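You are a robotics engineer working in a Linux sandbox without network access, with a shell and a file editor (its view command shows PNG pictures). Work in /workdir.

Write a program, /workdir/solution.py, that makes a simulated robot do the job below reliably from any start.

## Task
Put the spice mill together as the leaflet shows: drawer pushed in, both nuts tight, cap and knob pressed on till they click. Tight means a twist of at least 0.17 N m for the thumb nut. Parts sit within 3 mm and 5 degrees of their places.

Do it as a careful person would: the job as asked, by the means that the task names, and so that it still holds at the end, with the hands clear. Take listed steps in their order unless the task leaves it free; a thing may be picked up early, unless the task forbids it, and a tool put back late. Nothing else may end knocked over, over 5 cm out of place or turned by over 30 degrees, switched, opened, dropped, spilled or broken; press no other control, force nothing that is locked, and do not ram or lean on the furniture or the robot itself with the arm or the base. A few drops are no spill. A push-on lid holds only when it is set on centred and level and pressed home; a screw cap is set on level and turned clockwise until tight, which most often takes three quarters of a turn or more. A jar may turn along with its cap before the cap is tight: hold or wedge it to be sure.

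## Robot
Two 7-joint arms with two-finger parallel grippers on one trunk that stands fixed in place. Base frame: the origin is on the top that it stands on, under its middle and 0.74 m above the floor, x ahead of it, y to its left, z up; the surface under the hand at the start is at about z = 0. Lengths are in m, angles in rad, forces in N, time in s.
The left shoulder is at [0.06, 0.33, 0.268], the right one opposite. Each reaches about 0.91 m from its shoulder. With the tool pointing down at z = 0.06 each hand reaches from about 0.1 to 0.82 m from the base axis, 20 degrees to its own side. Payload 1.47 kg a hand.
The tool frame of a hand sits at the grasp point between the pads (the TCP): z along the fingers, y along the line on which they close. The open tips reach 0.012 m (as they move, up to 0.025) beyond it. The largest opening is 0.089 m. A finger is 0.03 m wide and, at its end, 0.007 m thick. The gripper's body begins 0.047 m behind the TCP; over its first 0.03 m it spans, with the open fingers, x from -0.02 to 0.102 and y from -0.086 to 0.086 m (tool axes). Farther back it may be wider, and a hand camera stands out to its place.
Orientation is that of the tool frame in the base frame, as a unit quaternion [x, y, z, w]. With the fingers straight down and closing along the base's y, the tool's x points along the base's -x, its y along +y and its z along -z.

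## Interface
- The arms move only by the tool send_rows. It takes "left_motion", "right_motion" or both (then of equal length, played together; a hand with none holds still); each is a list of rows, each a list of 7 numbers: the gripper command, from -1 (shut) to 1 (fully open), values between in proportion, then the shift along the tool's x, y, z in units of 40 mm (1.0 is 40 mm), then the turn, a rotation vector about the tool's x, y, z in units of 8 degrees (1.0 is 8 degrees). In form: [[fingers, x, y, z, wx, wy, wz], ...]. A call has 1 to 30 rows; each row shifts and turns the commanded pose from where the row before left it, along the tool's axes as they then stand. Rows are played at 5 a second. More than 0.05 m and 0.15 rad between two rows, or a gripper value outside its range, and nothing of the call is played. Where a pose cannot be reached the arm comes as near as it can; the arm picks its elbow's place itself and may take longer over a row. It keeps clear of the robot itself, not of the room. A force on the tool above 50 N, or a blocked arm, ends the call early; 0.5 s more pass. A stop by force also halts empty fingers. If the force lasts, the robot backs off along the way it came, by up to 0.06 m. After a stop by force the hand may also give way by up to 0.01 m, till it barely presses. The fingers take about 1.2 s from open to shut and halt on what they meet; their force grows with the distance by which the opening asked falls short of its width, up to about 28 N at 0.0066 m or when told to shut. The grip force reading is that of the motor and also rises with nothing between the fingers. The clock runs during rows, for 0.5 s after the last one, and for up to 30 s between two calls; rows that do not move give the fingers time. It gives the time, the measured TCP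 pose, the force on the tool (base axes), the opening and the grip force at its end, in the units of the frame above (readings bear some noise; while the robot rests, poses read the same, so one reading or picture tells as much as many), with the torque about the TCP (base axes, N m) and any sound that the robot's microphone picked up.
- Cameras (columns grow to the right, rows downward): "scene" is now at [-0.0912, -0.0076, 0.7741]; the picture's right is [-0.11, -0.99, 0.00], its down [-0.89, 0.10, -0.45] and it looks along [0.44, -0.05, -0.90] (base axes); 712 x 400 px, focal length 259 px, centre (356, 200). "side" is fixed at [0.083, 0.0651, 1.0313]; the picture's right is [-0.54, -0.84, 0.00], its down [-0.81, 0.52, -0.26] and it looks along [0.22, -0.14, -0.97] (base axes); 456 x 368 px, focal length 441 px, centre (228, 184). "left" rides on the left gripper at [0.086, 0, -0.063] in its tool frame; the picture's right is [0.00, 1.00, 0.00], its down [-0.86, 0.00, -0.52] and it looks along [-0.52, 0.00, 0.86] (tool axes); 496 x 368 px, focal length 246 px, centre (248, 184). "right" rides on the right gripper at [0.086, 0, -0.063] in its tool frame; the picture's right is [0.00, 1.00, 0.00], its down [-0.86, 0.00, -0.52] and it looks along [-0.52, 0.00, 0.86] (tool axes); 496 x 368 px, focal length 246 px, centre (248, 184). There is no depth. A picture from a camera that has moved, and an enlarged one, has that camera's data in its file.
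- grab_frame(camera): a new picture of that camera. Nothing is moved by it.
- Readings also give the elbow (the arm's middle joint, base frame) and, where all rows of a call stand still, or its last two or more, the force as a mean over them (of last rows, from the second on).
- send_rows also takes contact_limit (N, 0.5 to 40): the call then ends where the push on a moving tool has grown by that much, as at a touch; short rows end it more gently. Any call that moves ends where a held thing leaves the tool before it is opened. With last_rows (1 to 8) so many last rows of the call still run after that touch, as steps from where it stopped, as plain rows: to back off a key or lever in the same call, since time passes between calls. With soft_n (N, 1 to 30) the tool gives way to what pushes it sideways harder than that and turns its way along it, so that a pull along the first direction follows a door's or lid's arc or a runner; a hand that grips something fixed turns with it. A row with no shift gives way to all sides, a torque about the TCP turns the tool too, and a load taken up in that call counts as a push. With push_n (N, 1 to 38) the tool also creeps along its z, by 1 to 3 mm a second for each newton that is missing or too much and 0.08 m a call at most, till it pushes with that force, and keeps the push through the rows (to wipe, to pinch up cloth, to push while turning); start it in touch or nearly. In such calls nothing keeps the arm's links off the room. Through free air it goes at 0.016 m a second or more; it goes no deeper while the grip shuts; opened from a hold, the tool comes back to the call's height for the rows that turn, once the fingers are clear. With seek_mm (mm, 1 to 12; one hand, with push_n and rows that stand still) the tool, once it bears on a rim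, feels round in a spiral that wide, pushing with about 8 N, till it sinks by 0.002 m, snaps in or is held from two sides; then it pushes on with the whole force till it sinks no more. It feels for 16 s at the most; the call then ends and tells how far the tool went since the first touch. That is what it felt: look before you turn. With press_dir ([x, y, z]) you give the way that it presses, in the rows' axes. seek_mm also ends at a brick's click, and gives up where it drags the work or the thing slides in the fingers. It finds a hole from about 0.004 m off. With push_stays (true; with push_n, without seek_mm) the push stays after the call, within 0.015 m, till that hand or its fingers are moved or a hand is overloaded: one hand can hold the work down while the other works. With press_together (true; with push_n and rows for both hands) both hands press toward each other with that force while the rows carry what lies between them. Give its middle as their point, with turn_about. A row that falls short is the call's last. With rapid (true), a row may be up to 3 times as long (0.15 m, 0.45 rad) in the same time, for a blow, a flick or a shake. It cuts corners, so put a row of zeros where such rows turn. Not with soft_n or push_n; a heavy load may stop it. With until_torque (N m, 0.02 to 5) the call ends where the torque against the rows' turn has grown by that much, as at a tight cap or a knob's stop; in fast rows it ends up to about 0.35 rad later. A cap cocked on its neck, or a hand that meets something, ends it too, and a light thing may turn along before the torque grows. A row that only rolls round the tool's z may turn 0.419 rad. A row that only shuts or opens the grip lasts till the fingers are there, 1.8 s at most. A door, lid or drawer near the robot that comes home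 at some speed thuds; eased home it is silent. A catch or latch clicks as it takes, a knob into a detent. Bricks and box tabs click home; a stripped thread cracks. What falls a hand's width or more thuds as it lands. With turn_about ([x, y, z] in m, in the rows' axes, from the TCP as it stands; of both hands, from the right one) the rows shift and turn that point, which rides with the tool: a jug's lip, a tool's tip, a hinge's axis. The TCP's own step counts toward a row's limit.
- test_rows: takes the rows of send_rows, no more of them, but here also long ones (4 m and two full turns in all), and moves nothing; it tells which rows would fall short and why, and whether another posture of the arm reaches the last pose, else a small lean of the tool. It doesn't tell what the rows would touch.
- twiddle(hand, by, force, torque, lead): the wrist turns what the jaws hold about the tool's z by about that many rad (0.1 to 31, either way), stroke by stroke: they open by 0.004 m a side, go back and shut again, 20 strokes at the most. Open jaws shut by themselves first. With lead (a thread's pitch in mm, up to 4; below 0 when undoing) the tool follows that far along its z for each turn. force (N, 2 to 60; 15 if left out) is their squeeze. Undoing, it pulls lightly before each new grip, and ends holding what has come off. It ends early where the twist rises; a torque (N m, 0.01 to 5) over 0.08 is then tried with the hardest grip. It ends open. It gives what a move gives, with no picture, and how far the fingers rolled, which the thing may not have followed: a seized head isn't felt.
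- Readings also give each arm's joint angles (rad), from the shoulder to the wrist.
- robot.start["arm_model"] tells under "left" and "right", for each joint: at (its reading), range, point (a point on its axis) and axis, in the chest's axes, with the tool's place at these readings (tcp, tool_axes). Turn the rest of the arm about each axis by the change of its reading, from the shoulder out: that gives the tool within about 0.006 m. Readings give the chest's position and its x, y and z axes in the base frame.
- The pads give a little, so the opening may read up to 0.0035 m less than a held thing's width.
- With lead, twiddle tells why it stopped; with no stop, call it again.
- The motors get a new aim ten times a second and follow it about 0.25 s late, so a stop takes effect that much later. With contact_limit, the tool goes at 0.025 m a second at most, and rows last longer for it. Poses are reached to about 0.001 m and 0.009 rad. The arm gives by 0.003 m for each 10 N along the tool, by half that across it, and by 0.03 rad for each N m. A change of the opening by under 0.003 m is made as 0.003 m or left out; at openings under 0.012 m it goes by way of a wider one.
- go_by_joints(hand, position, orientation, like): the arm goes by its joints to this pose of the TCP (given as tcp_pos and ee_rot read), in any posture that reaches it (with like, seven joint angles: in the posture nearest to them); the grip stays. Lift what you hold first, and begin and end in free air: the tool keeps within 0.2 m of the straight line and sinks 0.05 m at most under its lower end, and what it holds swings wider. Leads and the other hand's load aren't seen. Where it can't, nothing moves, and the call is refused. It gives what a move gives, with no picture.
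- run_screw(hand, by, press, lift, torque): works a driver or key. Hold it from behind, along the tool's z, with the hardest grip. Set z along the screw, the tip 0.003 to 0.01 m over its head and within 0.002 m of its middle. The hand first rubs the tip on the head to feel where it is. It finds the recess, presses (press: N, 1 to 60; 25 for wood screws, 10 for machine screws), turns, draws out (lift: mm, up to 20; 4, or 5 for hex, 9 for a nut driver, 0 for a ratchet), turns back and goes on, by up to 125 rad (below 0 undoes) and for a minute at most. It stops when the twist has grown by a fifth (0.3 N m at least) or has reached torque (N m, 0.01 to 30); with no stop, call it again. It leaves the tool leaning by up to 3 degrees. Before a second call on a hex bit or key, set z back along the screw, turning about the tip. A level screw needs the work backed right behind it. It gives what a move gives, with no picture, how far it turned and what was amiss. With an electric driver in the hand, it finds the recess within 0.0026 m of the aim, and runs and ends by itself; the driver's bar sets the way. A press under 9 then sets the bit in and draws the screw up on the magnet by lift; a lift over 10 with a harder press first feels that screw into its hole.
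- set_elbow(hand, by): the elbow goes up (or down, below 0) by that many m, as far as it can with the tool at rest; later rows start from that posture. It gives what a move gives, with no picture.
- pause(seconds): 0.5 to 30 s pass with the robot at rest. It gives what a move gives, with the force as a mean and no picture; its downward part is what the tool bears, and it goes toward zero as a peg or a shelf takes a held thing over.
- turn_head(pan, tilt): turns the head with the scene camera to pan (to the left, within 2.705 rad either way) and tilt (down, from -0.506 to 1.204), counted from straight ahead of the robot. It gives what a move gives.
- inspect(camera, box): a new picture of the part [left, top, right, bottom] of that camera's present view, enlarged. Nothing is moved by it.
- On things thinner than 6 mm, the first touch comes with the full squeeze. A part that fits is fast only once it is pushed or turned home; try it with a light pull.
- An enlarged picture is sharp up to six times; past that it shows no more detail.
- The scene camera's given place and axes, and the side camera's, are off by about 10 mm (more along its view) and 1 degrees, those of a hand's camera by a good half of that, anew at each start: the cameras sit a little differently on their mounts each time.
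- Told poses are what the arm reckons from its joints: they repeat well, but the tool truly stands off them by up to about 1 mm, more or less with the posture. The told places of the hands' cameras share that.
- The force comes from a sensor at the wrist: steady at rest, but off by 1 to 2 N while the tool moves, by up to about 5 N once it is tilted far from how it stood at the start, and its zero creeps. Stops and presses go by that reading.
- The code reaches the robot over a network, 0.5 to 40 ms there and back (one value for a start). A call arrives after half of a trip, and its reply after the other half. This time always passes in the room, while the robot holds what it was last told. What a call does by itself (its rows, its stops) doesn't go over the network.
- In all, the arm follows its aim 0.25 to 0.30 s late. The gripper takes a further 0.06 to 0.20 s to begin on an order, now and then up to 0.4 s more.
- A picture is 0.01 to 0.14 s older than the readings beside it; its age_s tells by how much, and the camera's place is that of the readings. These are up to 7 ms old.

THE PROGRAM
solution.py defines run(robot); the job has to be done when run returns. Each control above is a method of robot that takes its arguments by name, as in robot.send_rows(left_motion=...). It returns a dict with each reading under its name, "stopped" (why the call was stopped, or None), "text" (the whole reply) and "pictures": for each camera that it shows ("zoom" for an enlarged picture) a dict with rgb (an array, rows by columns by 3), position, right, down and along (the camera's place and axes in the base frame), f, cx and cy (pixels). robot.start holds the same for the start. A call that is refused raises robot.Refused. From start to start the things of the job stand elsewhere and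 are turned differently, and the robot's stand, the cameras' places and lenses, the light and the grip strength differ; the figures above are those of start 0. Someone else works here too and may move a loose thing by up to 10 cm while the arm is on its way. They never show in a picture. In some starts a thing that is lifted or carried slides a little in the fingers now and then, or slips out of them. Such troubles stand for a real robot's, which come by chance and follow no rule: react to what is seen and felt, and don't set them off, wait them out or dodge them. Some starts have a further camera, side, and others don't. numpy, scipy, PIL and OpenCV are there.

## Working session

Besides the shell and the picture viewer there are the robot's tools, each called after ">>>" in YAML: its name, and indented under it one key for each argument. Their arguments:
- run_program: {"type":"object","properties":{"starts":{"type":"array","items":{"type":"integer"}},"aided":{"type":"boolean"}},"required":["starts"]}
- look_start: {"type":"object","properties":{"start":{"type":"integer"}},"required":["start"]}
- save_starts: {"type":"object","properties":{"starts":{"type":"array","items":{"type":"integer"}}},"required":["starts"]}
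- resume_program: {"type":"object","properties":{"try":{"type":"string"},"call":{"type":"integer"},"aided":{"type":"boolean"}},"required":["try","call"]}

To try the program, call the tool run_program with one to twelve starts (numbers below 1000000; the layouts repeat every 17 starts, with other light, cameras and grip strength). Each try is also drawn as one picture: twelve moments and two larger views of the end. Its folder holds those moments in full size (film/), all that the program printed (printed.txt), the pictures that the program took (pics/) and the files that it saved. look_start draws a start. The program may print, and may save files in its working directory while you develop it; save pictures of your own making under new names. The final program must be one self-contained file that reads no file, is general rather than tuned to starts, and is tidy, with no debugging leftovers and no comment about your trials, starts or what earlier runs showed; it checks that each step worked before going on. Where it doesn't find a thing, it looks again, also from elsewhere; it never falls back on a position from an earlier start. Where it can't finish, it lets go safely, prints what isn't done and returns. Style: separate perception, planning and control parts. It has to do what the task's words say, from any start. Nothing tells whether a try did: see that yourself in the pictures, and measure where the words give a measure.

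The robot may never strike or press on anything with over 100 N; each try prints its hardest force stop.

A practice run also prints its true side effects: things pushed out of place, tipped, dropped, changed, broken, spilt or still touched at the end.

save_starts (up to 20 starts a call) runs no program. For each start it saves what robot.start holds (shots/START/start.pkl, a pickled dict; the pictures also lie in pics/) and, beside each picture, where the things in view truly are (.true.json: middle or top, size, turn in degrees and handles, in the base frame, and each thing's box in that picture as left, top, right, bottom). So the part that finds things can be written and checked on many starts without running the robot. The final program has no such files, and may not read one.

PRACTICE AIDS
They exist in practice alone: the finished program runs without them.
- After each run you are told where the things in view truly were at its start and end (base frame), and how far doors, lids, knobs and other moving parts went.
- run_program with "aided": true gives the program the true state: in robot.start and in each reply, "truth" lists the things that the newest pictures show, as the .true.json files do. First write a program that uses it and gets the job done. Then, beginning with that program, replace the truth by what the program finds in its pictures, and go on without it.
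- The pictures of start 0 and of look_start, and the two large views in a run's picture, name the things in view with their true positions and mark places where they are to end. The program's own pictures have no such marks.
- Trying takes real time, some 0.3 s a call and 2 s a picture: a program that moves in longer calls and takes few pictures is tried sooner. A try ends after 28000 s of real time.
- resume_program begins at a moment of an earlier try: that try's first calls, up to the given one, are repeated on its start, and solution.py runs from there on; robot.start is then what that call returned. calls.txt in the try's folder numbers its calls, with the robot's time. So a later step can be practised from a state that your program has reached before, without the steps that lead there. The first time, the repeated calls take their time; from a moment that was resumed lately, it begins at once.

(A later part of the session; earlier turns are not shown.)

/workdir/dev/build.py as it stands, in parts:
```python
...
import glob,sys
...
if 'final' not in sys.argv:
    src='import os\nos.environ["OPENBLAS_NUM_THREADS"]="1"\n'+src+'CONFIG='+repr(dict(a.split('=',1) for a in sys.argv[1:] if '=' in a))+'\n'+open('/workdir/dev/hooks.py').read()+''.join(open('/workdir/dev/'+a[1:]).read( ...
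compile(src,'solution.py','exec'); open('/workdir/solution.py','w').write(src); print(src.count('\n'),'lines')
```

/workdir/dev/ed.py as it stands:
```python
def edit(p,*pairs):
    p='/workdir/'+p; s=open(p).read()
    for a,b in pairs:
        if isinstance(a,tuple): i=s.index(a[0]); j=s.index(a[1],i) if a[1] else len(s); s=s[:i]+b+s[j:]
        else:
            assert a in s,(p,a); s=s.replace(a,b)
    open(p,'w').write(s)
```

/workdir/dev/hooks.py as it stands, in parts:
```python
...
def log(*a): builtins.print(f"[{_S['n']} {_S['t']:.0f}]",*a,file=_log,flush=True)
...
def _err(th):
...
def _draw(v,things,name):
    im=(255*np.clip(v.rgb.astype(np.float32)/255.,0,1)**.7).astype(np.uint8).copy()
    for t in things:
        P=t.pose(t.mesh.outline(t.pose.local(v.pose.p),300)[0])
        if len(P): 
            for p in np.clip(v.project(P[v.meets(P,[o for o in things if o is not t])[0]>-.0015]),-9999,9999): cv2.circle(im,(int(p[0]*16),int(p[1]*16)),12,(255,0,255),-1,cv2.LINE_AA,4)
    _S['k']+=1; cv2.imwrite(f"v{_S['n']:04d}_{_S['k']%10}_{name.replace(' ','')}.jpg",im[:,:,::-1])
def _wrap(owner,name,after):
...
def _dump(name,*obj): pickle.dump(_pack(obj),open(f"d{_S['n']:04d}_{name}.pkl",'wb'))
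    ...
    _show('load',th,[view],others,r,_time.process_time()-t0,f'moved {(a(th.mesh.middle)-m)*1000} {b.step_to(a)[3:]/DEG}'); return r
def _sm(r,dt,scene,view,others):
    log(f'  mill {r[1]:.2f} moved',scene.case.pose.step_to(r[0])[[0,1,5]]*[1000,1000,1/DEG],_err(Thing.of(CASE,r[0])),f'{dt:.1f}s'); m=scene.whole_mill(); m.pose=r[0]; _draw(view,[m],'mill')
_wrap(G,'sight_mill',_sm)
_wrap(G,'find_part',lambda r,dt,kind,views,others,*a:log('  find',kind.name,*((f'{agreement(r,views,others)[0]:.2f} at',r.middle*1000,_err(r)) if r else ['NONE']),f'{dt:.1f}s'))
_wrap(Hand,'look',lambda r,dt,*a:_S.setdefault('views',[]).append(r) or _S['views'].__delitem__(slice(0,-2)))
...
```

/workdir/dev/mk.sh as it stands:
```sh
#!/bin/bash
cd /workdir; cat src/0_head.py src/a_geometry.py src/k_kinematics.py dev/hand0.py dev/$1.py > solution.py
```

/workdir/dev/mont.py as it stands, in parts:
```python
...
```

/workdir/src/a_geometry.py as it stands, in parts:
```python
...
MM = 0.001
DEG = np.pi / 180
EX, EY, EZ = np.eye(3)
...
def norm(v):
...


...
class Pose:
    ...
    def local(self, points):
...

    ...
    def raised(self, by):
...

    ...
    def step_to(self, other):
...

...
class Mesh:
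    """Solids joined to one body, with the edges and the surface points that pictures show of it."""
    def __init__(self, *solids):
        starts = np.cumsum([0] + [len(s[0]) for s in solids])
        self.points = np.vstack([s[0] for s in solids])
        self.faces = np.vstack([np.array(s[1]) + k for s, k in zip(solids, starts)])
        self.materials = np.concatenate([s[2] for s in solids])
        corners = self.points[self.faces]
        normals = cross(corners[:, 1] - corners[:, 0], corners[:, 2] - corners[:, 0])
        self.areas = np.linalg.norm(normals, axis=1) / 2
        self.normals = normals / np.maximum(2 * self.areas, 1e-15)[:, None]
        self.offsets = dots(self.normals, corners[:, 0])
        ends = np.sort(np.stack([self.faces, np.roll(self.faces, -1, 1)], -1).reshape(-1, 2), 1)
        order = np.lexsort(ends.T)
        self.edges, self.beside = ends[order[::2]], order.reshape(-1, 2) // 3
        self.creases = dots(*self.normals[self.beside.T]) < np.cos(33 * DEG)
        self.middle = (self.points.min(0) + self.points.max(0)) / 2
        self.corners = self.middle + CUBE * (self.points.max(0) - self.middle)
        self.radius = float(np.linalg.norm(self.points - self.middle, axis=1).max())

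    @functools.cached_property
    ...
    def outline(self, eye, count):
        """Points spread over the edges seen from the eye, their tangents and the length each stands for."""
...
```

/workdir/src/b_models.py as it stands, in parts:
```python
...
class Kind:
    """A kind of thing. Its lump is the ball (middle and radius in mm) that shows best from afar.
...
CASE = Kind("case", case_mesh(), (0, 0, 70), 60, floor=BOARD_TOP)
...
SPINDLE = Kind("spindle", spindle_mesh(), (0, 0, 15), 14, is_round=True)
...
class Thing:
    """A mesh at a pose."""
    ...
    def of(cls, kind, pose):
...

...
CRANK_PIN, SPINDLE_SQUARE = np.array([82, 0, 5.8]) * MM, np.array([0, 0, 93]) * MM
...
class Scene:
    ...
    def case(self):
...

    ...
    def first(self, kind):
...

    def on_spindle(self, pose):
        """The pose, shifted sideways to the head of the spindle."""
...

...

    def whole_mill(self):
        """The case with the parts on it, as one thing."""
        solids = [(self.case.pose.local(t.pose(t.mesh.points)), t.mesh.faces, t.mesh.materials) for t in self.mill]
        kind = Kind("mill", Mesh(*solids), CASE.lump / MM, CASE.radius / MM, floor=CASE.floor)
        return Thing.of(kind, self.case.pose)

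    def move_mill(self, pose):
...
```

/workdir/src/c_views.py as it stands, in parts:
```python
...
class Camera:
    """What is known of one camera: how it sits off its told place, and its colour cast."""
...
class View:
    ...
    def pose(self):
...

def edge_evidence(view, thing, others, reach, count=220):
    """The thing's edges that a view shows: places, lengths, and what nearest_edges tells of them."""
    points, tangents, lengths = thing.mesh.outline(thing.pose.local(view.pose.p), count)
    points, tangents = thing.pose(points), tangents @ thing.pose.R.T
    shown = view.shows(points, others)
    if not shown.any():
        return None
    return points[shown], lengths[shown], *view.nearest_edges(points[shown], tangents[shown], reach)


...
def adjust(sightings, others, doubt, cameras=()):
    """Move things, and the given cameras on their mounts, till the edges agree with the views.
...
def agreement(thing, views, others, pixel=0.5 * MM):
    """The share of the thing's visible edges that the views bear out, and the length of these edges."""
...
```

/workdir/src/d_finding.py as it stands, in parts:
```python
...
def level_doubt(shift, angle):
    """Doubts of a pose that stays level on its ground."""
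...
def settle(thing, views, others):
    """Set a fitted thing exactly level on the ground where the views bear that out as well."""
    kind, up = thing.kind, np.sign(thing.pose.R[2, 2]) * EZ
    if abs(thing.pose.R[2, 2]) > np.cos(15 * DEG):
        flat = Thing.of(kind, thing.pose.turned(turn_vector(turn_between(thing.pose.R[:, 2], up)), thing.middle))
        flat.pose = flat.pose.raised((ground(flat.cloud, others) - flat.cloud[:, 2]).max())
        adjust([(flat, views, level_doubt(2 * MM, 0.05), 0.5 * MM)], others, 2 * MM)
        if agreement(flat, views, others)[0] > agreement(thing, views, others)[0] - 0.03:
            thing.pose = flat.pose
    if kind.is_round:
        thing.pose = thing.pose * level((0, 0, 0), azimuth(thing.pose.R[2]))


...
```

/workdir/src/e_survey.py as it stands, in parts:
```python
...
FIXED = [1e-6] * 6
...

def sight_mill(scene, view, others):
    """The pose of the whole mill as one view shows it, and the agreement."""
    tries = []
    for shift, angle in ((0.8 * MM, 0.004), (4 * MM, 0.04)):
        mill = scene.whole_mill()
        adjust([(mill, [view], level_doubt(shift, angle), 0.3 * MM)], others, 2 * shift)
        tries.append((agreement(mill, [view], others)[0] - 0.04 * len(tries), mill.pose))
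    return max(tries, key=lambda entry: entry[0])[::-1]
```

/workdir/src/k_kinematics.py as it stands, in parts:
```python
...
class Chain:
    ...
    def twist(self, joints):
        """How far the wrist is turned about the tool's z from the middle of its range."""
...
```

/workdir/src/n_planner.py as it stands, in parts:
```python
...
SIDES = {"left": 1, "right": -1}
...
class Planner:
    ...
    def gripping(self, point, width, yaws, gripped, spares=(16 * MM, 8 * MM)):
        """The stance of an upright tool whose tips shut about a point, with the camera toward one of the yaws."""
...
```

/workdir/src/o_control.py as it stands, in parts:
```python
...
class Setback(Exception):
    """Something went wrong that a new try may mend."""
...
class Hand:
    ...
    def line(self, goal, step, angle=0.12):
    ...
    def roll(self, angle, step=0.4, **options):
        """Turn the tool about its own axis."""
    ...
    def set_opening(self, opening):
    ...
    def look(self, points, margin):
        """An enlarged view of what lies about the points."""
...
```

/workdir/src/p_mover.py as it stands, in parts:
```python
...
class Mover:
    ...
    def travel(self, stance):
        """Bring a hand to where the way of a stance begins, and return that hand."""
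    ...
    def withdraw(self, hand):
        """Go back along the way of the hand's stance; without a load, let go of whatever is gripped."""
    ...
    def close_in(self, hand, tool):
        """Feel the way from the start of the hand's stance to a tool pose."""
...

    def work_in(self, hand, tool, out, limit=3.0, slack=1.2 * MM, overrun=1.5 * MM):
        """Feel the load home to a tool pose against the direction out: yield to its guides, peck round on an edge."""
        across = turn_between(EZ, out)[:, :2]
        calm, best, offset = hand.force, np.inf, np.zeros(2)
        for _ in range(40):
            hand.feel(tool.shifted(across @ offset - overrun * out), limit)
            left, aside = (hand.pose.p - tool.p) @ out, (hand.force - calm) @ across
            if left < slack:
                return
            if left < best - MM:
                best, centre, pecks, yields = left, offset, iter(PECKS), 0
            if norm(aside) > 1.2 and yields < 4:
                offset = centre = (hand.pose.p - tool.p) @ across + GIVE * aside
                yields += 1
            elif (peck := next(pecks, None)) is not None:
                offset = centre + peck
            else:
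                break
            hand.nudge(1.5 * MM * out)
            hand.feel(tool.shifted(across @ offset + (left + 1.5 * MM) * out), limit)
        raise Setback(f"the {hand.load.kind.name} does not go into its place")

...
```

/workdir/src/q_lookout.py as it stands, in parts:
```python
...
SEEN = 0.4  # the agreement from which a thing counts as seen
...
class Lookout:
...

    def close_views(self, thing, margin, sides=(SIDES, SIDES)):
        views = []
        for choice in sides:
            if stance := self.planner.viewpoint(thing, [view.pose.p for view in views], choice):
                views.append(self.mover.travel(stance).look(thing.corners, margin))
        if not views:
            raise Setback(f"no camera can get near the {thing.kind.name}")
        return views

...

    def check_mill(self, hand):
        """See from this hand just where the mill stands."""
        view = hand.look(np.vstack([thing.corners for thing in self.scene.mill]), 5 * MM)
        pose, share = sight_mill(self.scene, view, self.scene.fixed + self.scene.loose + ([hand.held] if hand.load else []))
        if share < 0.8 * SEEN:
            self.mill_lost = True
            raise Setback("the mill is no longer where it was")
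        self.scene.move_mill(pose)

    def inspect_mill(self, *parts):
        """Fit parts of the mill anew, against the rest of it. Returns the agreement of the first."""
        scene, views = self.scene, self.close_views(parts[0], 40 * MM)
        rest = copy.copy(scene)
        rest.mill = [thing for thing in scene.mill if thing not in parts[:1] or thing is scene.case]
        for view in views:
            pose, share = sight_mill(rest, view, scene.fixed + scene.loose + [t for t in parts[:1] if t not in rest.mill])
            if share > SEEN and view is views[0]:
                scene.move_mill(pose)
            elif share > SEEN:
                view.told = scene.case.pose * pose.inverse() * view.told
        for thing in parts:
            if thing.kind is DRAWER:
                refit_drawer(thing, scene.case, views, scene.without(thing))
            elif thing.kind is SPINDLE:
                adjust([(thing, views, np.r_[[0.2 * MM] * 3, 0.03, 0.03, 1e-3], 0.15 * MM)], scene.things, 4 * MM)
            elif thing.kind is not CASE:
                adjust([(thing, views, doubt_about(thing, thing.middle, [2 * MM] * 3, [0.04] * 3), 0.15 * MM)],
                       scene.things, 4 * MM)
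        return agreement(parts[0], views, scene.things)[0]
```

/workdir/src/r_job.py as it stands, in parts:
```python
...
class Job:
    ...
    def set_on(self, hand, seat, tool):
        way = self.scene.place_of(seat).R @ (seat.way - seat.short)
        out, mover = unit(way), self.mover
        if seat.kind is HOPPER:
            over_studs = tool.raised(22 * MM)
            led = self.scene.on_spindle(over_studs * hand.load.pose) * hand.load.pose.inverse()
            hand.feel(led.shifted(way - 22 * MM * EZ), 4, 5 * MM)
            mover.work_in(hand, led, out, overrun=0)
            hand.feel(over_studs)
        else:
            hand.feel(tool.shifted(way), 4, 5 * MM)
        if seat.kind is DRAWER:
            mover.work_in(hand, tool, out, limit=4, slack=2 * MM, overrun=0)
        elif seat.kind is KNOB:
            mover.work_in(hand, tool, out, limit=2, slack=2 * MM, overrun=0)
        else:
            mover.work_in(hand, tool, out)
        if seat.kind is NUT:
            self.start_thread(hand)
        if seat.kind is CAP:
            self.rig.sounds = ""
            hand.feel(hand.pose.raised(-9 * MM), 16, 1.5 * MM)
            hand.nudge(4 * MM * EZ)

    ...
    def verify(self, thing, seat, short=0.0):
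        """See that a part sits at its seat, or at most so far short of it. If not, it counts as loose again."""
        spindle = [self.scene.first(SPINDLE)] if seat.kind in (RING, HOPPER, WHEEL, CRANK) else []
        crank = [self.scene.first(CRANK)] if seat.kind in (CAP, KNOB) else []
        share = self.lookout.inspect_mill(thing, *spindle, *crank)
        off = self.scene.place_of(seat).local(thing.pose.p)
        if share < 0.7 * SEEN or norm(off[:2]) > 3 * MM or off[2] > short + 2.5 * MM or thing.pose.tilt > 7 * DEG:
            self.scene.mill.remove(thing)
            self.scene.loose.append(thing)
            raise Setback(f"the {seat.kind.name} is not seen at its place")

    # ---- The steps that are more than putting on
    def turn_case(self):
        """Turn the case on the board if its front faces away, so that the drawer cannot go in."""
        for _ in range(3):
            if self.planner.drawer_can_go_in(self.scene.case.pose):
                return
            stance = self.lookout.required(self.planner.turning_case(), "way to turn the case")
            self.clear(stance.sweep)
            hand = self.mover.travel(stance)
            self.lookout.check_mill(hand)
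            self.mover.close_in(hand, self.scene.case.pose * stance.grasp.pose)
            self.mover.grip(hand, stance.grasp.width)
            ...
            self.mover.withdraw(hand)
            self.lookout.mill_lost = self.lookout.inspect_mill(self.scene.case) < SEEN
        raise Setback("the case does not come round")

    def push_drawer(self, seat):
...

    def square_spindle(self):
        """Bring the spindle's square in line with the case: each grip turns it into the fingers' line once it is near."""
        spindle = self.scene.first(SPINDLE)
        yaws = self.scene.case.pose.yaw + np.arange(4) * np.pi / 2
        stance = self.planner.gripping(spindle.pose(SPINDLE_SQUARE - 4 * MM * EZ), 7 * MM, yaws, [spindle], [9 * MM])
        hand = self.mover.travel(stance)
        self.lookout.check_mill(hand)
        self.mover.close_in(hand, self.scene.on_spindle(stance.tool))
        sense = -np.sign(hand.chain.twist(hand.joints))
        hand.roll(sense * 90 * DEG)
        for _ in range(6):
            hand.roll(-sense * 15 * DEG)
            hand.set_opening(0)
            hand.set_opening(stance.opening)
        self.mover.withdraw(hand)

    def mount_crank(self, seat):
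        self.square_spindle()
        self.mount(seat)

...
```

```bash
cd /workdir; dev/L 030 | grep -v 'shut 23\|shut 24' | head -70 | cut -c1-150
```

```text
[370 622] STEP start the second nut cpu 1
[377 634] examine thumb nut 0.80 at [160.2 -31.2 11.7] E[0.2 -0.2 0.7] tilt 0.2/0 merit 23 2.3s
[377 634] mounting thumb nut w23 take(r t0 az83 o39 [160.2 -31.1 34.4]) leave(r t0 az135 o35 [380.1 -103.4 129.5] roll4.4) c1.0 2.8s
[381 643] confirm thumb nut 0.78 at [160.3 -31.3 11.7] E[0.3 -0.3 0.7] tilt 0.2/0 len 138 moved [0.1 -0.1 0.]
[390 657] load thumb nut 0.61 at [381.1 -102.3 162.7] E[1.1 0.7 0.7] tilt 0.7/1 moved [-0.1 1.5 -0.2] [0.3 0.8 -21.5]
[392 659] mill 0.71 moved [0.3 -0.4 -0.] E[0.1 0.2 -0.4] dyaw 0.3
[394 663] feel (3.0,) touch off [0.2 0.4 2.1] dF [0. 0.2 0.4]
[406 684] mill 0.68 moved [2.6 0.8 -2.7] E[2.7 1. -0.4] dyaw -2.4
[406 684] mill 0.65 moved [-3.3 -0.1 2.3] E[-0.6 0.9 -0.4] dyaw -0.1
[406 684] inspect thumb nut 0.79 case-frame [75. 0.3 90.4] E[-0.1 0.1 1.5]
[406 684] STEP tighten the second nut cpu 9
[406 684] screwing r t0 az133 o35 [379.6 -102.9 131.7] roll4.4
[409 691] mill 0.41 moved [0.4 0.5 0.1] E[3.1 1.5 -0.4] dyaw -2.3
[413 700] roll 4.40 Mz 0.040 F [-2.4 -5.1 0.7] z 131.0 q7 2.67 -113.0
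[417 710] roll 4.40 Mz 0.040 F [-2.5 -5. 0.3] z 130.9 q7 2.69 -5.0
[421 719] roll 4.40 Mz 0.020 F [-3. -5. 0.3] z 130.8 q7 2.69 102.0
[425 728] roll 4.40 Mz 0.040 F [-2.5 -4.4 0.] z 131.0 q7 2.69 -150.0
[429 737] roll 4.40 Mz 0.030 F [-1.5 -4.6 0.2] z 131.2 q7 2.70 -42.0
[433 746] roll 4.40 Mz 0.040 F [-1.3 -4.2 0.1] z 130.2 q7 2.70 66.0
[437 755] roll 4.40 Mz 0.040 F [-1.7 -4.3 0.] z 131.5 q7 2.69 174.0
[441 764] STOP stopped in row 10 (right hand): the torque grew by the amount asked; the commanded pose is now the measured one
[441 764] roll 4.40 Mz -0.010 F [-4.9 2.4 0.4] z 131.4 q7 1.55 3.0
[446 772] roll 0.14 Mz 0.100 F [-2.8 -0.5 0.7] z 131.7 q7 -1.59 -5.0
[447 773] roll 0.14 Mz 0.150 F [-3.1 -0.3 0.8] z 131.7 q7 -1.45 -13.0
[448 774] roll 0.14 Mz 0.220 F [-0.3 -0.3 0.1] z 131.8 q7 -1.31 -18.0
[449 775] roll 0.14 Mz 0.160 F [0. -0.1 0.1] z 131.8 q7 -1.17 -19.0
[450 776] roll 0.14 Mz 0.270 F [0.3 -0.1 0.1] z 132.1 q7 -1.03 -19.0
[459 788] mill 0.54 moved [0.4 -0.3 -0.3] E[3.5 1.1 -0.4] dyaw -2.5
[459 788] mill 0.78 moved [-3.1 -1.1 2.7] E[0.4 0. -0.4] dyaw 0.2
[459 788] inspect thumb nut 0.78 case-frame [74.3 -0.3 84.4] E[-0.1 1.1 0.5] tilt 0.7/0
[459 788] STEP put the setting wheel on cpu 11
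[466 797] examine setting wheel 0.78 at [467.9 -153.7 16.7] E[-0.1 0.3 0.7] tilt 0.4/0 merit 18
[466 797] mounting setting wheel w33 take(r t0 az-39 o49 [467.8 -153.7 37.7]) leave(r t0 az42 o45 [384.2 -28.7 166.6]) c0.9 1.1s
[470 802] confirm setting wheel 0.80 at [467.9 -153.6 16.7] E[-0.1 0.4 0.7] tilt 0.4/0 len 166 moved [-0.1 0.1 0.]
[471 804] feel (4, 0.005) free off [0.4 -0.5 -0.8] dF [0.1 0.3 0.]
[473 809] shut 34.0
[478 815] load setting wheel 0.63 at [384.8 -28.7 223.3] E[0.8 0.3 1.3] tilt 1.8/1 moved [0.4 0.5 0.2] [-1.1 -1.3 0.1]
[480 816] mill 0.47 moved [-0.3 -0.1 -0.4] E[3.2 1. -0.4] dyaw -2.9
[482 822] feel (3.0,) touch off [0.1 0.1 21.7] dF [-0.5 -0.1 0.7]
[485 824] feel (3.0,) touch off [0.1 0.1 21.5] dF [-0.4 -0.6 0.7]
[488 827] feel (3.0,) touch off [-0.7 -0.1 21.5] dF [0.1 0.3 0.2]
[491 830] feel (3.0,) touch off [0.5 0.7 21.4] dF [-0.3 -0.2 0.6]
[494 835] feel (3.0,) touch off [-0.5 -0.1 2.5] dF [-0.4 0.1 0.7]
[504 847] mill 0.43 moved [-2.2 -0.2 1.8] E[1. 0.8 -0.4] dyaw -1.2
[504 847] mill 0.54 moved [-0.1 -0.4 1.7] E[1. 0.4 -0.4] dyaw 0.5
[504 847] inspect setting wheel 0.74 case-frame [1.1 0.1 130.2] E[0.1 -0.3 0.3] tilt 0.4/0
[504 847] inspect spindle 0.74 case-frame [-0.1 0.3 49.8] E[1.6 0.9 -1.6] yaw -32.0
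[504 847] STEP put the crank on cpu 14
[504 847] gripping None
[504 847] PRINT Trying to put the crank on: there is no room for the hand.
[504 847] gripping None
[504 847] PRINT Trying to put the crank on: there is no room for the hand.
[504 847] gripping None
[504 847] PRINT Trying to put the crank on: there is no room for the hand.
[504 847] gripping None
[504 847] PRINT Trying to put the crank on: there is no room for the hand.
[504 847] gripping None
[504 847] PRINT Trying to put the crank on: there is no room for the hand.
[504 847] gripping None
[504 847] PRINT Trying to put the crank on: there is no room for the hand.
[504 847] gripping None
[504 847] PRINT Trying to put the crank on: there is no room for the hand.
[507 854] PRINT Not done: put the crank on; put the cap on; press the cap till it clicks; put the knob on; press the knob till it clicks
[507 854] END cpu 15
```

```bash
cd /workdir/runs/030_start0; python3 ../../dev/mont.py /tmp/m.jpg 3 496 v0406*mill.jpg v0409*mill.jpg v0480*mill.jpg v0504*mill.jpg
```

```text
(no output)
```

View /tmp/m.jpg

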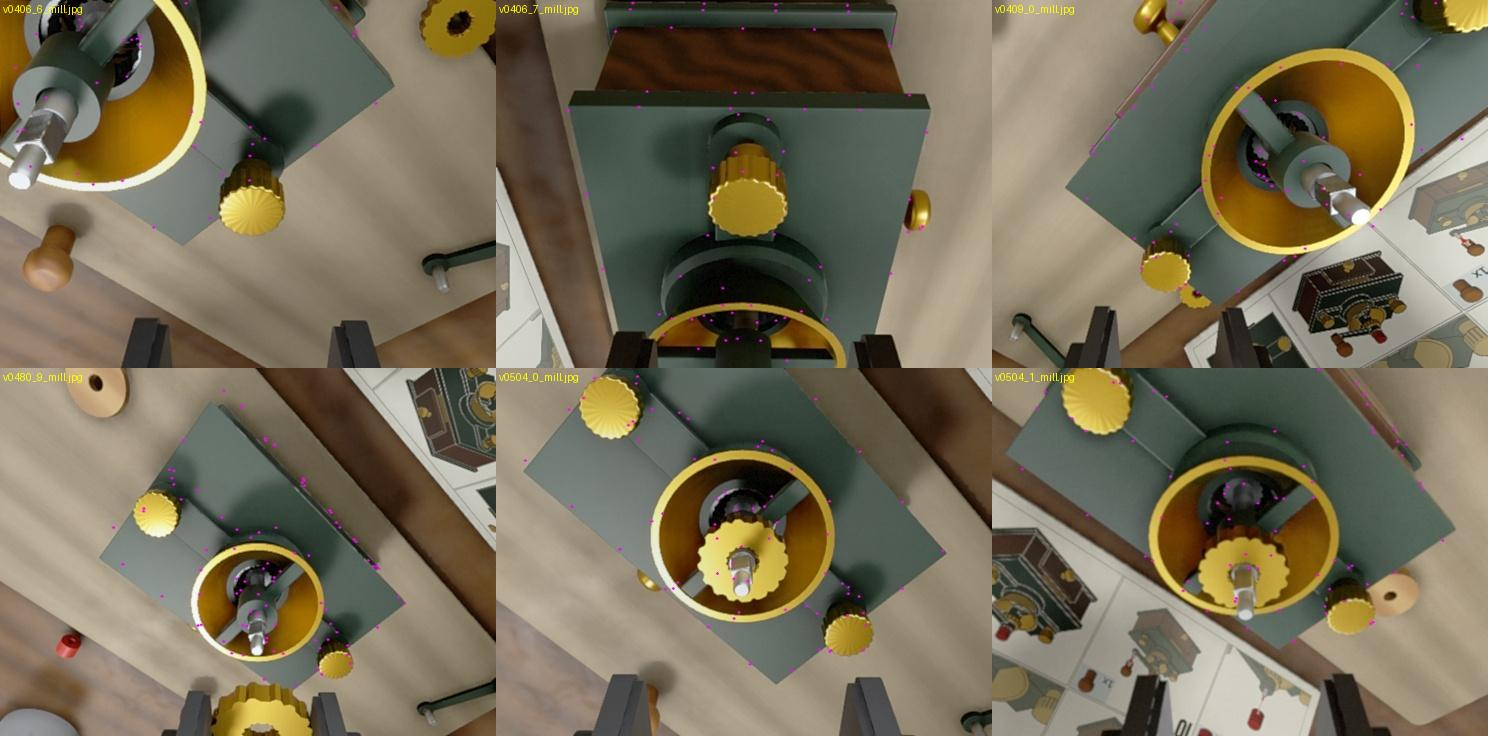

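```bash
cd /workdir; cat > /tmp/e.py <<'EOF'
import sys; sys.path.insert(0,'/workdir/dev')
from ed import edit
edit('src/a_geometry.py',
 ("        self.radius = float(np.linalg.norm(self.points - self.middle, axis=1).max())\n",
  "        self.radius = float(np.linalg.norm(self.points - self.middle, axis=1).max())\n"
  "        self.samples = int(np.clip(40 * len(solids), 220, 1400))\n"))
edit('src/b_models.py',
 ("        kind = Kind(\"mill\", Mesh(*solids), CASE.lump / MM, CASE.radius / MM, floor=CASE.floor)\n",
  "        kind = Kind(\"mill\", Mesh(*solids), CASE.lump / MM, CASE.radius / MM, floor=CASE.floor)\n"
  "        kind.mesh.samples = 300 + sum(thing.mesh.samples for thing in self.mill[:5])\n"),
 ("    def whole_mill(self):\n        \"\"\"The case with the parts on it, as one thing.\"\"\"\n        solids = [(self.case.pose.local(t.pose(t.mesh.points)), t.mesh.faces, t.mesh.materials) for t in self.mill]",
  "    def whole_mill(self, but=None):\n        \"\"\"The case with the parts on it, as one thing.\"\"\"\n        solids = [(self.case.pose.local(t.pose(t.mesh.points)), t.mesh.faces, t.mesh.materials)\n                  for t in self.mill if t is not but or t is self.case]"))
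edit('src/c_views.py',
 ("def edge_evidence(view, thing, others, reach, count=220):","def edge_evidence(view, thing, others, reach):"),
 ("thing.pose.local(view.pose.p), count)\n    points, tangents = thing","thing.pose.local(view.pose.p), thing.mesh.samples)\n    points, tangents = thing"))
edit('src/e_survey.py',
 (("def sight_mill(",None),
'''def refit_mill(mill, views, others):
    """Fit the whole mill: as it stood, or as it has been shoved. Returns the agreement."""
    tries = []
    for shift, angle in ((0.8 * MM, 0.004), (4 * MM, 0.04)):
        trial = Thing.of(mill.kind, mill.pose)
        adjust([(trial, views, level_doubt(shift, angle), 0.3 * MM)], others, 2.5 * shift)
        tries.append((agreement(trial, views, others)[0] - 0.04 * len(tries), trial.pose))
    share, mill.pose = max(tries, key=lambda entry: entry[0])
    return share


def steady(view, landmark, others):
    """Take out of one view what its camera is off by just there, so that it shows a landmark where that is."""
    view.told, view.camera = view.pose, Camera(0.7 * MM, 0.002)
    adjust([(landmark, [view], FIXED, 0.05 * MM)], others, 2 * MM, [view.camera])
'''))
edit('src/q_lookout.py',
 ("    def close_views(self, thing, margin, sides=(SIDES, SIDES)):","    def close_views(self, thing, margin, sides=(SIDES, SIDES), shown=None):"),
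 (".look(thing.corners, margin))",".look((shown or thing).corners, margin))"),
 (("    def check_mill(self","        for thing in parts:\n"),
'''    def follow_mill(self, mill, views, others):
        if refit_mill(mill, views, self.scene.fixed + self.scene.loose + others) < SEEN:
            self.mill_lost = True
            raise Setback("the mill is no longer where it was")
        self.scene.move_mill(mill.pose)

    def check_mill(self, hand):
        """See from this hand just where the mill stands."""
        mill = self.scene.whole_mill()
        self.follow_mill(mill, [hand.look(mill.corners, 0)], [hand.held] if hand.load else [])

    def inspect_mill(self, *parts):
        """Fit parts of the mill anew, against the rest of it. Returns the agreement of the first."""
        scene, rest = self.scene, self.scene.whole_mill(but=parts[0])
        views = self.close_views(parts[0], 0, shown=scene.whole_mill())
        apart = [] if parts[0] is scene.case else [parts[0]]
        self.follow_mill(rest, views, apart)
        for view in views:
            steady(view, rest, scene.fixed + scene.loose + apart)
'''))
edit('src/r_job.py',
 ("            self.lookout.mill_lost = self.lookout.inspect_mill(self.scene.case) < SEEN\n","            self.lookout.inspect_mill(self.scene.case)\n            self.lookout.mill_lost = False\n"),
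 ("            raise Setback(f\"the {seat.kind.name} is not seen at its place\")\n",
  "            raise Setback(f\"the {seat.kind.name} is not seen at its place\")\n"
  "        if not short:\n"
  "            thing.pose = thing.pose.raised(-off[2])\n"))
edit('dev/hooks.py',
 (("def _sm(r,dt","_wrap(G,'find_part'"),
'''_rm=refit_mill
def refit_mill(m,views,others):
    t0=_time.process_time(); _dump('mill',m,views,others); b=m.pose; r=_rm(m,views,others); e=_err(Thing.of(CASE,m.pose))
    log(f'  mill {r:.2f} moved',b.step_to(m.pose)[[0,1,5]]*[1000,1000,1/DEG],e,f'{_time.process_time()-t0:.1f}s')
    for v in views: _draw(v,[m],'mill')
    return r
'''),
 ("t.mesh.outline(t.pose.local(v.pose.p),300)","t.mesh.outline(t.pose.local(v.pose.p),t.mesh.samples)"))
EOF
python3 /tmp/e.py; python3 dev/build.py resume=/workdir/runs/029_start0/state0370.pkl
```

```text
2651 lines
```

>>> resume_program:
  try: "029_start0"
  call: 370
  aided: true

```text
start 0: the program ran to its end; ended at 892 s after 170 calls; force stops 0; side effects: none; picture: runs/031_start0/film.png
truly, at the start (base frame, m): spice mill case middle [0.38, -0.03, 0.058], turned -90.0 degrees; mill drawer middle [0.207, -0.291, 0.033], turned 63.0 degrees; cone spindle middle [0.426, 0.122, 0.067], turned 7.0 degrees; burr ring middle [0.381, 0.277, 0.025], turned 158.0 degrees; mill hopper middle [0.225, 0.194, 0.038], turned -156.0 degrees; setting wheel middle [0.468, -0.154, 0.016], turned 110.0 degrees; mill crank middle [0.411, -0.314, 0.025], turned 159.0 degrees; thumb nut middle [0.287, -0.059, 0.023], turned -139.0 degrees; thumb nut middle [0.256, -0.156, 0.023], turned -143.0 degrees; spindle cap middle [0.165, 0.042, 0.01], turned 95.0 degrees; crank knob middle [0.204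, -0.101, 0.032], turned -69.0 degrees; spice mill leaflet middle [0.609, -0.01, 0.133], turned -88.0 degrees; spice mill board middle [0.33, -0.03, 0.011], turned -90.0 degrees
truly, at the end (base frame, m): spice mill case middle [0.38, -0.03, 0.058], turned -90.0 degrees; mill drawer middle [0.358, -0.031, 0.043], turned -90.0 degrees; cone spindle middle [0.381, -0.03, 0.118], turned -31.0 degrees; burr ring middle [0.381, -0.03, 0.087], turned 52.0 degrees; mill hopper middle [0.381, -0.03, 0.116], turned 90.0 degrees; setting wheel middle [0.38, -0.03, 0.146], turned -177.0 degrees; mill crank middle [0.411, -0.314, 0.025], turned 159.0 degrees; thumb nut middle [0.381, -0.104, 0.107], turned -69.0 degrees; thumb nut middle [0.38, 0.044, 0.107], turned -116.0 degrees; spindle cap middle [0.165, 0.042, 0.01], turned 95.0 degrees; crank knob middle [0.204, -0.101, 0.032], turned -68.0 degrees
Trying to put the crank on: there is no room for the hand.
Trying to put the crank on: there is no room for the hand.
Trying to put the crank on: there is no room for the hand.
Trying to put the crank on: there is no room for the hand.
Trying to put the crank on: there is no room for the hand.
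Trying to put the crank on: there is no room for the hand.
Trying to put the crank on: there is no room for the hand.
Not done: put the crank on; put the cap on; press the cap till it clicks; put the knob on; press the knob till it clicks
```

```bash
cd /workdir; dev/L 031 | grep -v 'shut 23\|shut 24\|roll [1-5]' | head -100 | cut -c1-150
```

```text
[370 622] STEP start the second nut cpu 1
[377 634] examine thumb nut 0.82 at [160.2 -31.2 11.7] E[0.2 -0.2 0.7] merit 23 1.8s
[377 634] mounting thumb nut w23 take(r t0 az80 o39 [160.2 -31.1 34.4]) leave(r t0 az135 o35 [380.1 -103.4 129.5] roll4.4) c1.0 2.3s
[381 642] confirm thumb nut 0.79 at [160.4 -31.1 11.7] E[0.4 -0.1 0.7] len 137 moved [0.2 0.1 0.]
[390 656] load thumb nut 0.69 at [380.3 -102.2 163.3] E[0.3 0.8 1.3] tilt 0.7/0 moved [0.8 0.8 -0.] [-0.1 0.8 -0.1]
[392 658] mill 0.75 moved [0.3 -0.4 -0.] E[0.1 0.1 -0.4] dyaw 0.3
[394 662] feel (3.0,) touch off [-0.1 0.2 3.7] dF [0.2 0.5 0.]
[397 665] feel (3.0,) touch off [-0. 0.5 3.] dF [1. 3. -2.2]
[399 667] feel (3.0,) free off [0.3 -0.9 -0.3] dF [-2.2 -1. 0.]
[400 668] feel (3.0,) touch off [0.1 -0.9 2.8] dF [1.4 -1.1 1.]
[403 671] feel (3.0,) touch off [-0.1 -0.7 2.8] dF [1.4 0.4 0.9]
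[405 673] feel (3.0,) free off [0.3 -0.8 -0.7] dF [1.1 -2.3 0.1]
[406 674] feel (3.0,) touch off [0.4 -0.6 2.8] dF [-0.2 1.3 1.2]
[409 677] feel (3.0,) touch off [0.2 0.4 2.9] dF [-0.6 -0.5 1.8]
[412 680] feel (3.0,) touch off [-0.1 0.5 2.9] dF [-0.2 2. 1.3]
[415 682] feel (3.0,) touch off [0.4 0.5 2.8] dF [0.7 0.5 0.5]
[418 685] feel (3.0,) touch off [-0. 0.5 2.8] dF [-0.2 -1. 1.]
[421 688] feel (3.0,) touch off [-0.6 0.4 2.7] dF [0. -1.8 1.]
[424 691] feel (3.0,) touch off [-0.3 0.4 2.8] dF [1. -2.2 0.3]
[426 692] feel (3.0,) free off [-0.9 -0.4 -0.4] dF [0.2 0.3 0.]
[427 694] feel (3.0,) touch off [-0.7 -0.3 2.7] dF [-0.8 -0.4 1.]
[429 695] feel (3.0,) free off [0.2 -0.4 -1.1] dF [0.1 -1.2 0.2]
[430 696] feel (3.0,) touch off [0.4 -0.4 2.7] dF [-0.5 -1.3 2.1]
[433 699] feel (3.0,) touch off [0.6 -0.1 2.6] dF [0.2 -0.3 0.8]
[445 720] mill 0.68 moved [-0.4 0.4 -0.] E[-0.3 0.5 -0.4] dyaw 0.3
[445 720] inspect thumb nut 0.81 case-frame [73.7 0.1 90.2] E[0.2 0.7 0.3] tilt 0.7/0
[445 720] STEP tighten the second nut cpu 8
[445 720] screwing r t0 az135 o35 [380. -103.5 131.7] roll4.4
[448 727] mill 0.74 moved [0.6 -0.3 -0.] E[0.3 0.2 -0.4] dyaw 0.3
[480 805] STOP stopped in row 12 (right hand): the torque grew by the amount asked; the commanded pose is now the measured one
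[485 813] roll 0.14 Mz 0.100 F [-0.8 -2.6 0.4] z 132.1 q7 -1.62 -55.0
[486 814] roll 0.14 Mz 0.190 F [0. -0.7 -0.2] z 132.1 q7 -1.49 -63.0
[487 816] roll 0.14 Mz 0.220 F [-2.8 -0.8 1.] z 132.1 q7 -1.35 -67.0
[488 817] roll 0.14 Mz 0.170 F [-3.3 -0.7 1.2] z 132.2 q7 -1.22 -67.0
[489 818] roll 0.14 Mz 0.210 F [-3.1 -0.9 0.8] z 132.2 q7 -1.07 -68.0
[490 819] roll 0.14 Mz 0.150 F [-2.8 -0.5 0.7] z 131.9 q7 -0.93 -68.0
[491 820] roll 0.14 Mz 0.250 F [0. 0.1 -0.1] z 132.0 q7 -0.80 -68.0
[492 822] roll 0.14 Mz 0.150 F [-0.6 -1. 0.6] z 131.9 q7 -0.66 -68.0
[493 823] roll 0.14 Mz 0.220 F [-0.7 -0.6 2.7] z 132.0 q7 -0.52 -69.0
[494 824] roll 0.14 Mz 0.240 F [-1.2 -0.8 3.1] z 131.9 q7 -0.39 -69.0
[503 835] mill 0.70 moved [-0.5 -0.1 0.2] E[-0.1 0.1 -0.4] dyaw 0.4
[503 835] inspect thumb nut 0.85 case-frame [73.8 -0.1 84.3] E[-0.6 0.4 0.4] tilt 0.6/0
[503 835] STEP put the setting wheel on cpu 11
[510 844] examine setting wheel 0.78 at [468. -153.9 17.] E[-0. 0.1 1.] tilt 0.4/0 merit 18
[510 844] mounting setting wheel w33 take(r t0 az-31 o49 [467.9 -154. 38.]) leave(r t0 az45 o45 [380.6 -29.7 166.6]) c0.9 1.1s
[514 850] confirm setting wheel 0.80 at [468.1 -154. 17.] E[0.1 0. 1.] tilt 0.4/0 len 166 moved [0.2 -0.1 0.]
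[517 857] shut 33.3
[523 864] load setting wheel 0.63 at [380.7 -30. 223.1] E[0.7 0. 0.1] tilt 1.9/0 moved [0.1 0.5 1.] [-1. -1.8 0.2]
[525 865] mill 0.77 moved [-0. -0.5 -0.] E[-0.1 -0.3 -0.4] dyaw 0.4
[527 873] feel (3.0,) touch off [-0.5 -0.1 2.3] dF [0. -0.2 0.8]
[537 885] mill 0.74 moved [0.1 -0. 0.1] E[-0. -0.4 -0.4] dyaw 0.5 1.0s
[537 885] inspect setting wheel 0.78 case-frame [0.3 -0.3 130.2] E[-0.3 -0.7 0.3] tilt 0.6/0
[537 885] inspect spindle 0.78 case-frame [-0.1 0.4 49.8] E[-0.2 -0.4 -1.6] tilt 0.5/0 yaw -31.0
[537 885] STEP put the crank on cpu 16
[537 885] gripping None
[537 885] PRINT Trying to put the crank on: there is no room for the hand.
[537 885] gripping None
[537 885] PRINT Trying to put the crank on: there is no room for the hand.
[537 885] gripping None
[537 885] PRINT Trying to put the crank on: there is no room for the hand.
[537 885] gripping None
[537 885] PRINT Trying to put the crank on: there is no room for the hand.
[537 885] gripping None
[537 885] PRINT Trying to put the crank on: there is no room for the hand.
[537 885] gripping None
[537 885] PRINT Trying to put the crank on: there is no room for the hand.
[537 885] gripping None
[537 885] PRINT Trying to put the crank on: there is no room for the hand.
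[540 892] PRINT Not done: put the crank on; put the cap on; press the cap till it clicks; put the knob on; press the knob till it clicks
[540 892] END cpu 16
```

```bash
cd /workdir; cat > /tmp/e.py <<'EOF'
import sys; sys.path.insert(0,'/workdir/dev')
from ed import edit
edit('src/d_finding.py',
 ("        if agreement(flat, views, others)[0] > agreement(thing, views, others)[0] - 0.03:\n",
  "        is_near = np.linalg.norm(flat.corners - thing.corners, axis=1).max() < 2 * MM\n"
  "        if agreement(flat, views, others)[0] > agreement(thing, views, others)[0] - (0.2 if is_near else 0.03):\n"))
edit('src/p_mover.py',("limit=3.0, slack=1.2 * MM, overrun=1.5 * MM):","limit=3.0, overrun=2.5 * MM):"),("if left < slack:","if left < 3 * MM:"))
edit('src/r_job.py',("limit=4, slack=2 * MM, overrun=0","limit=4, overrun=0"),("limit=2, slack=2 * MM, overrun=0","limit=2, overrun=0"),
 (("    def square_spindle(self):","    def mount_crank("),
'''    def square_spindle(self):
        """Grip the spindle's square from one side after another till the fingers lie flat, and turn it in line."""
        spindle = self.scene.first(SPINDLE)
        yaws = self.scene.case.pose.yaw + np.arange(4) * np.pi / 2
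        stance = self.planner.gripping(spindle.pose(SPINDLE_SQUARE - 2.5 * MM * EZ), 7 * MM, yaws, [spindle], [9 * MM])
        hand = self.mover.travel(stance)
        self.lookout.check_mill(hand)
        self.mover.close_in(hand, self.scene.on_spindle(stance.tool))
        step = -np.sign(hand.chain.twist(hand.joints)) * 28 * DEG
        for steps in range(5):
            hand.set_opening(0)
            if hand.opening < 7.8 * MM:
                hand.roll(-steps * step, 0.2)
                break
            hand.set_opening(stance.opening)
            hand.roll(step)
        self.mover.withdraw(hand)

'''))
EOF
python3 /tmp/e.py; python3 dev/build.py resume=/workdir/runs/031_start0/state0537.pkl verbose=knob,cap
```

```text
2654 lines
```

>>> resume_program:
  try: "031_start0"
  call: 537
  aided: true

```text
start 0: the program ran to its end; ended at 1653 s after 602 calls; force stops 0; side effects: none; picture: runs/032_start0/film.png
truly, at the start (base frame, m): spice mill case middle [0.38, -0.03, 0.058], turned -90.0 degrees; mill drawer middle [0.207, -0.291, 0.033], turned 63.0 degrees; cone spindle middle [0.426, 0.122, 0.067], turned 7.0 degrees; burr ring middle [0.381, 0.277, 0.025], turned 158.0 degrees; mill hopper middle [0.225, 0.194, 0.038], turned -156.0 degrees; setting wheel middle [0.468, -0.154, 0.016], turned 110.0 degrees; mill crank middle [0.411, -0.314, 0.025], turned 159.0 degrees; thumb nut middle [0.287, -0.059, 0.023], turned -139.0 degrees; thumb nut middle [0.256, -0.156, 0.023], turned -143.0 degrees; spindle cap middle [0.165, 0.042, 0.01], turned 95.0 degrees; crank knob middle [0.204, -0.101, 0.032], turned -69.0 degrees; spice mill leaflet middle [0.609, -0.01, 0.133], turned -88.0 degrees; spice mill board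 middle [0.33, -0.03, 0.011], turned -90.0 degrees
truly, at the end (base frame, m): spice mill case middle [0.38, -0.03, 0.058], turned -90.0 degrees; mill drawer middle [0.358, -0.031, 0.043], turned -90.0 degrees; cone spindle middle [0.381, -0.03, 0.118], turned -90.0 degrees; burr ring middle [0.38, -0.03, 0.087], turned 52.0 degrees; mill hopper middle [0.381, -0.03, 0.116], turned 90.0 degrees; setting wheel middle [0.381, -0.03, 0.146], turned -177.0 degrees; mill crank middle [0.381, -0.071, 0.162], turned -90.0 degrees; thumb nut middle [0.381, -0.104, 0.107], turned -69.0 degrees; thumb nut middle [0.38, 0.044, 0.107], turned -116.0 degrees; spindle cap middle [0.381, -0.031, 0.171], turned 126.0 degrees; crank knob middle [0.381, -0.114, 0.175], turned -52.0 degrees
Trying to put the cap on: the cap does not go into its place.
Trying to put the knob on: the knob is not seen at its place.
Trying to put the knob on: the knob was not found.
Trying to put the knob on: there is no free way for the arm.
Trying to put the knob on: there is no free way for the arm.
Trying to put the knob on: there is no free way for the arm.
Trying to put the knob on: there is no free way for the arm.
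Trying to put the knob on: there is no free way for the arm.
Not done: put the knob on; press the knob till it clicks
```

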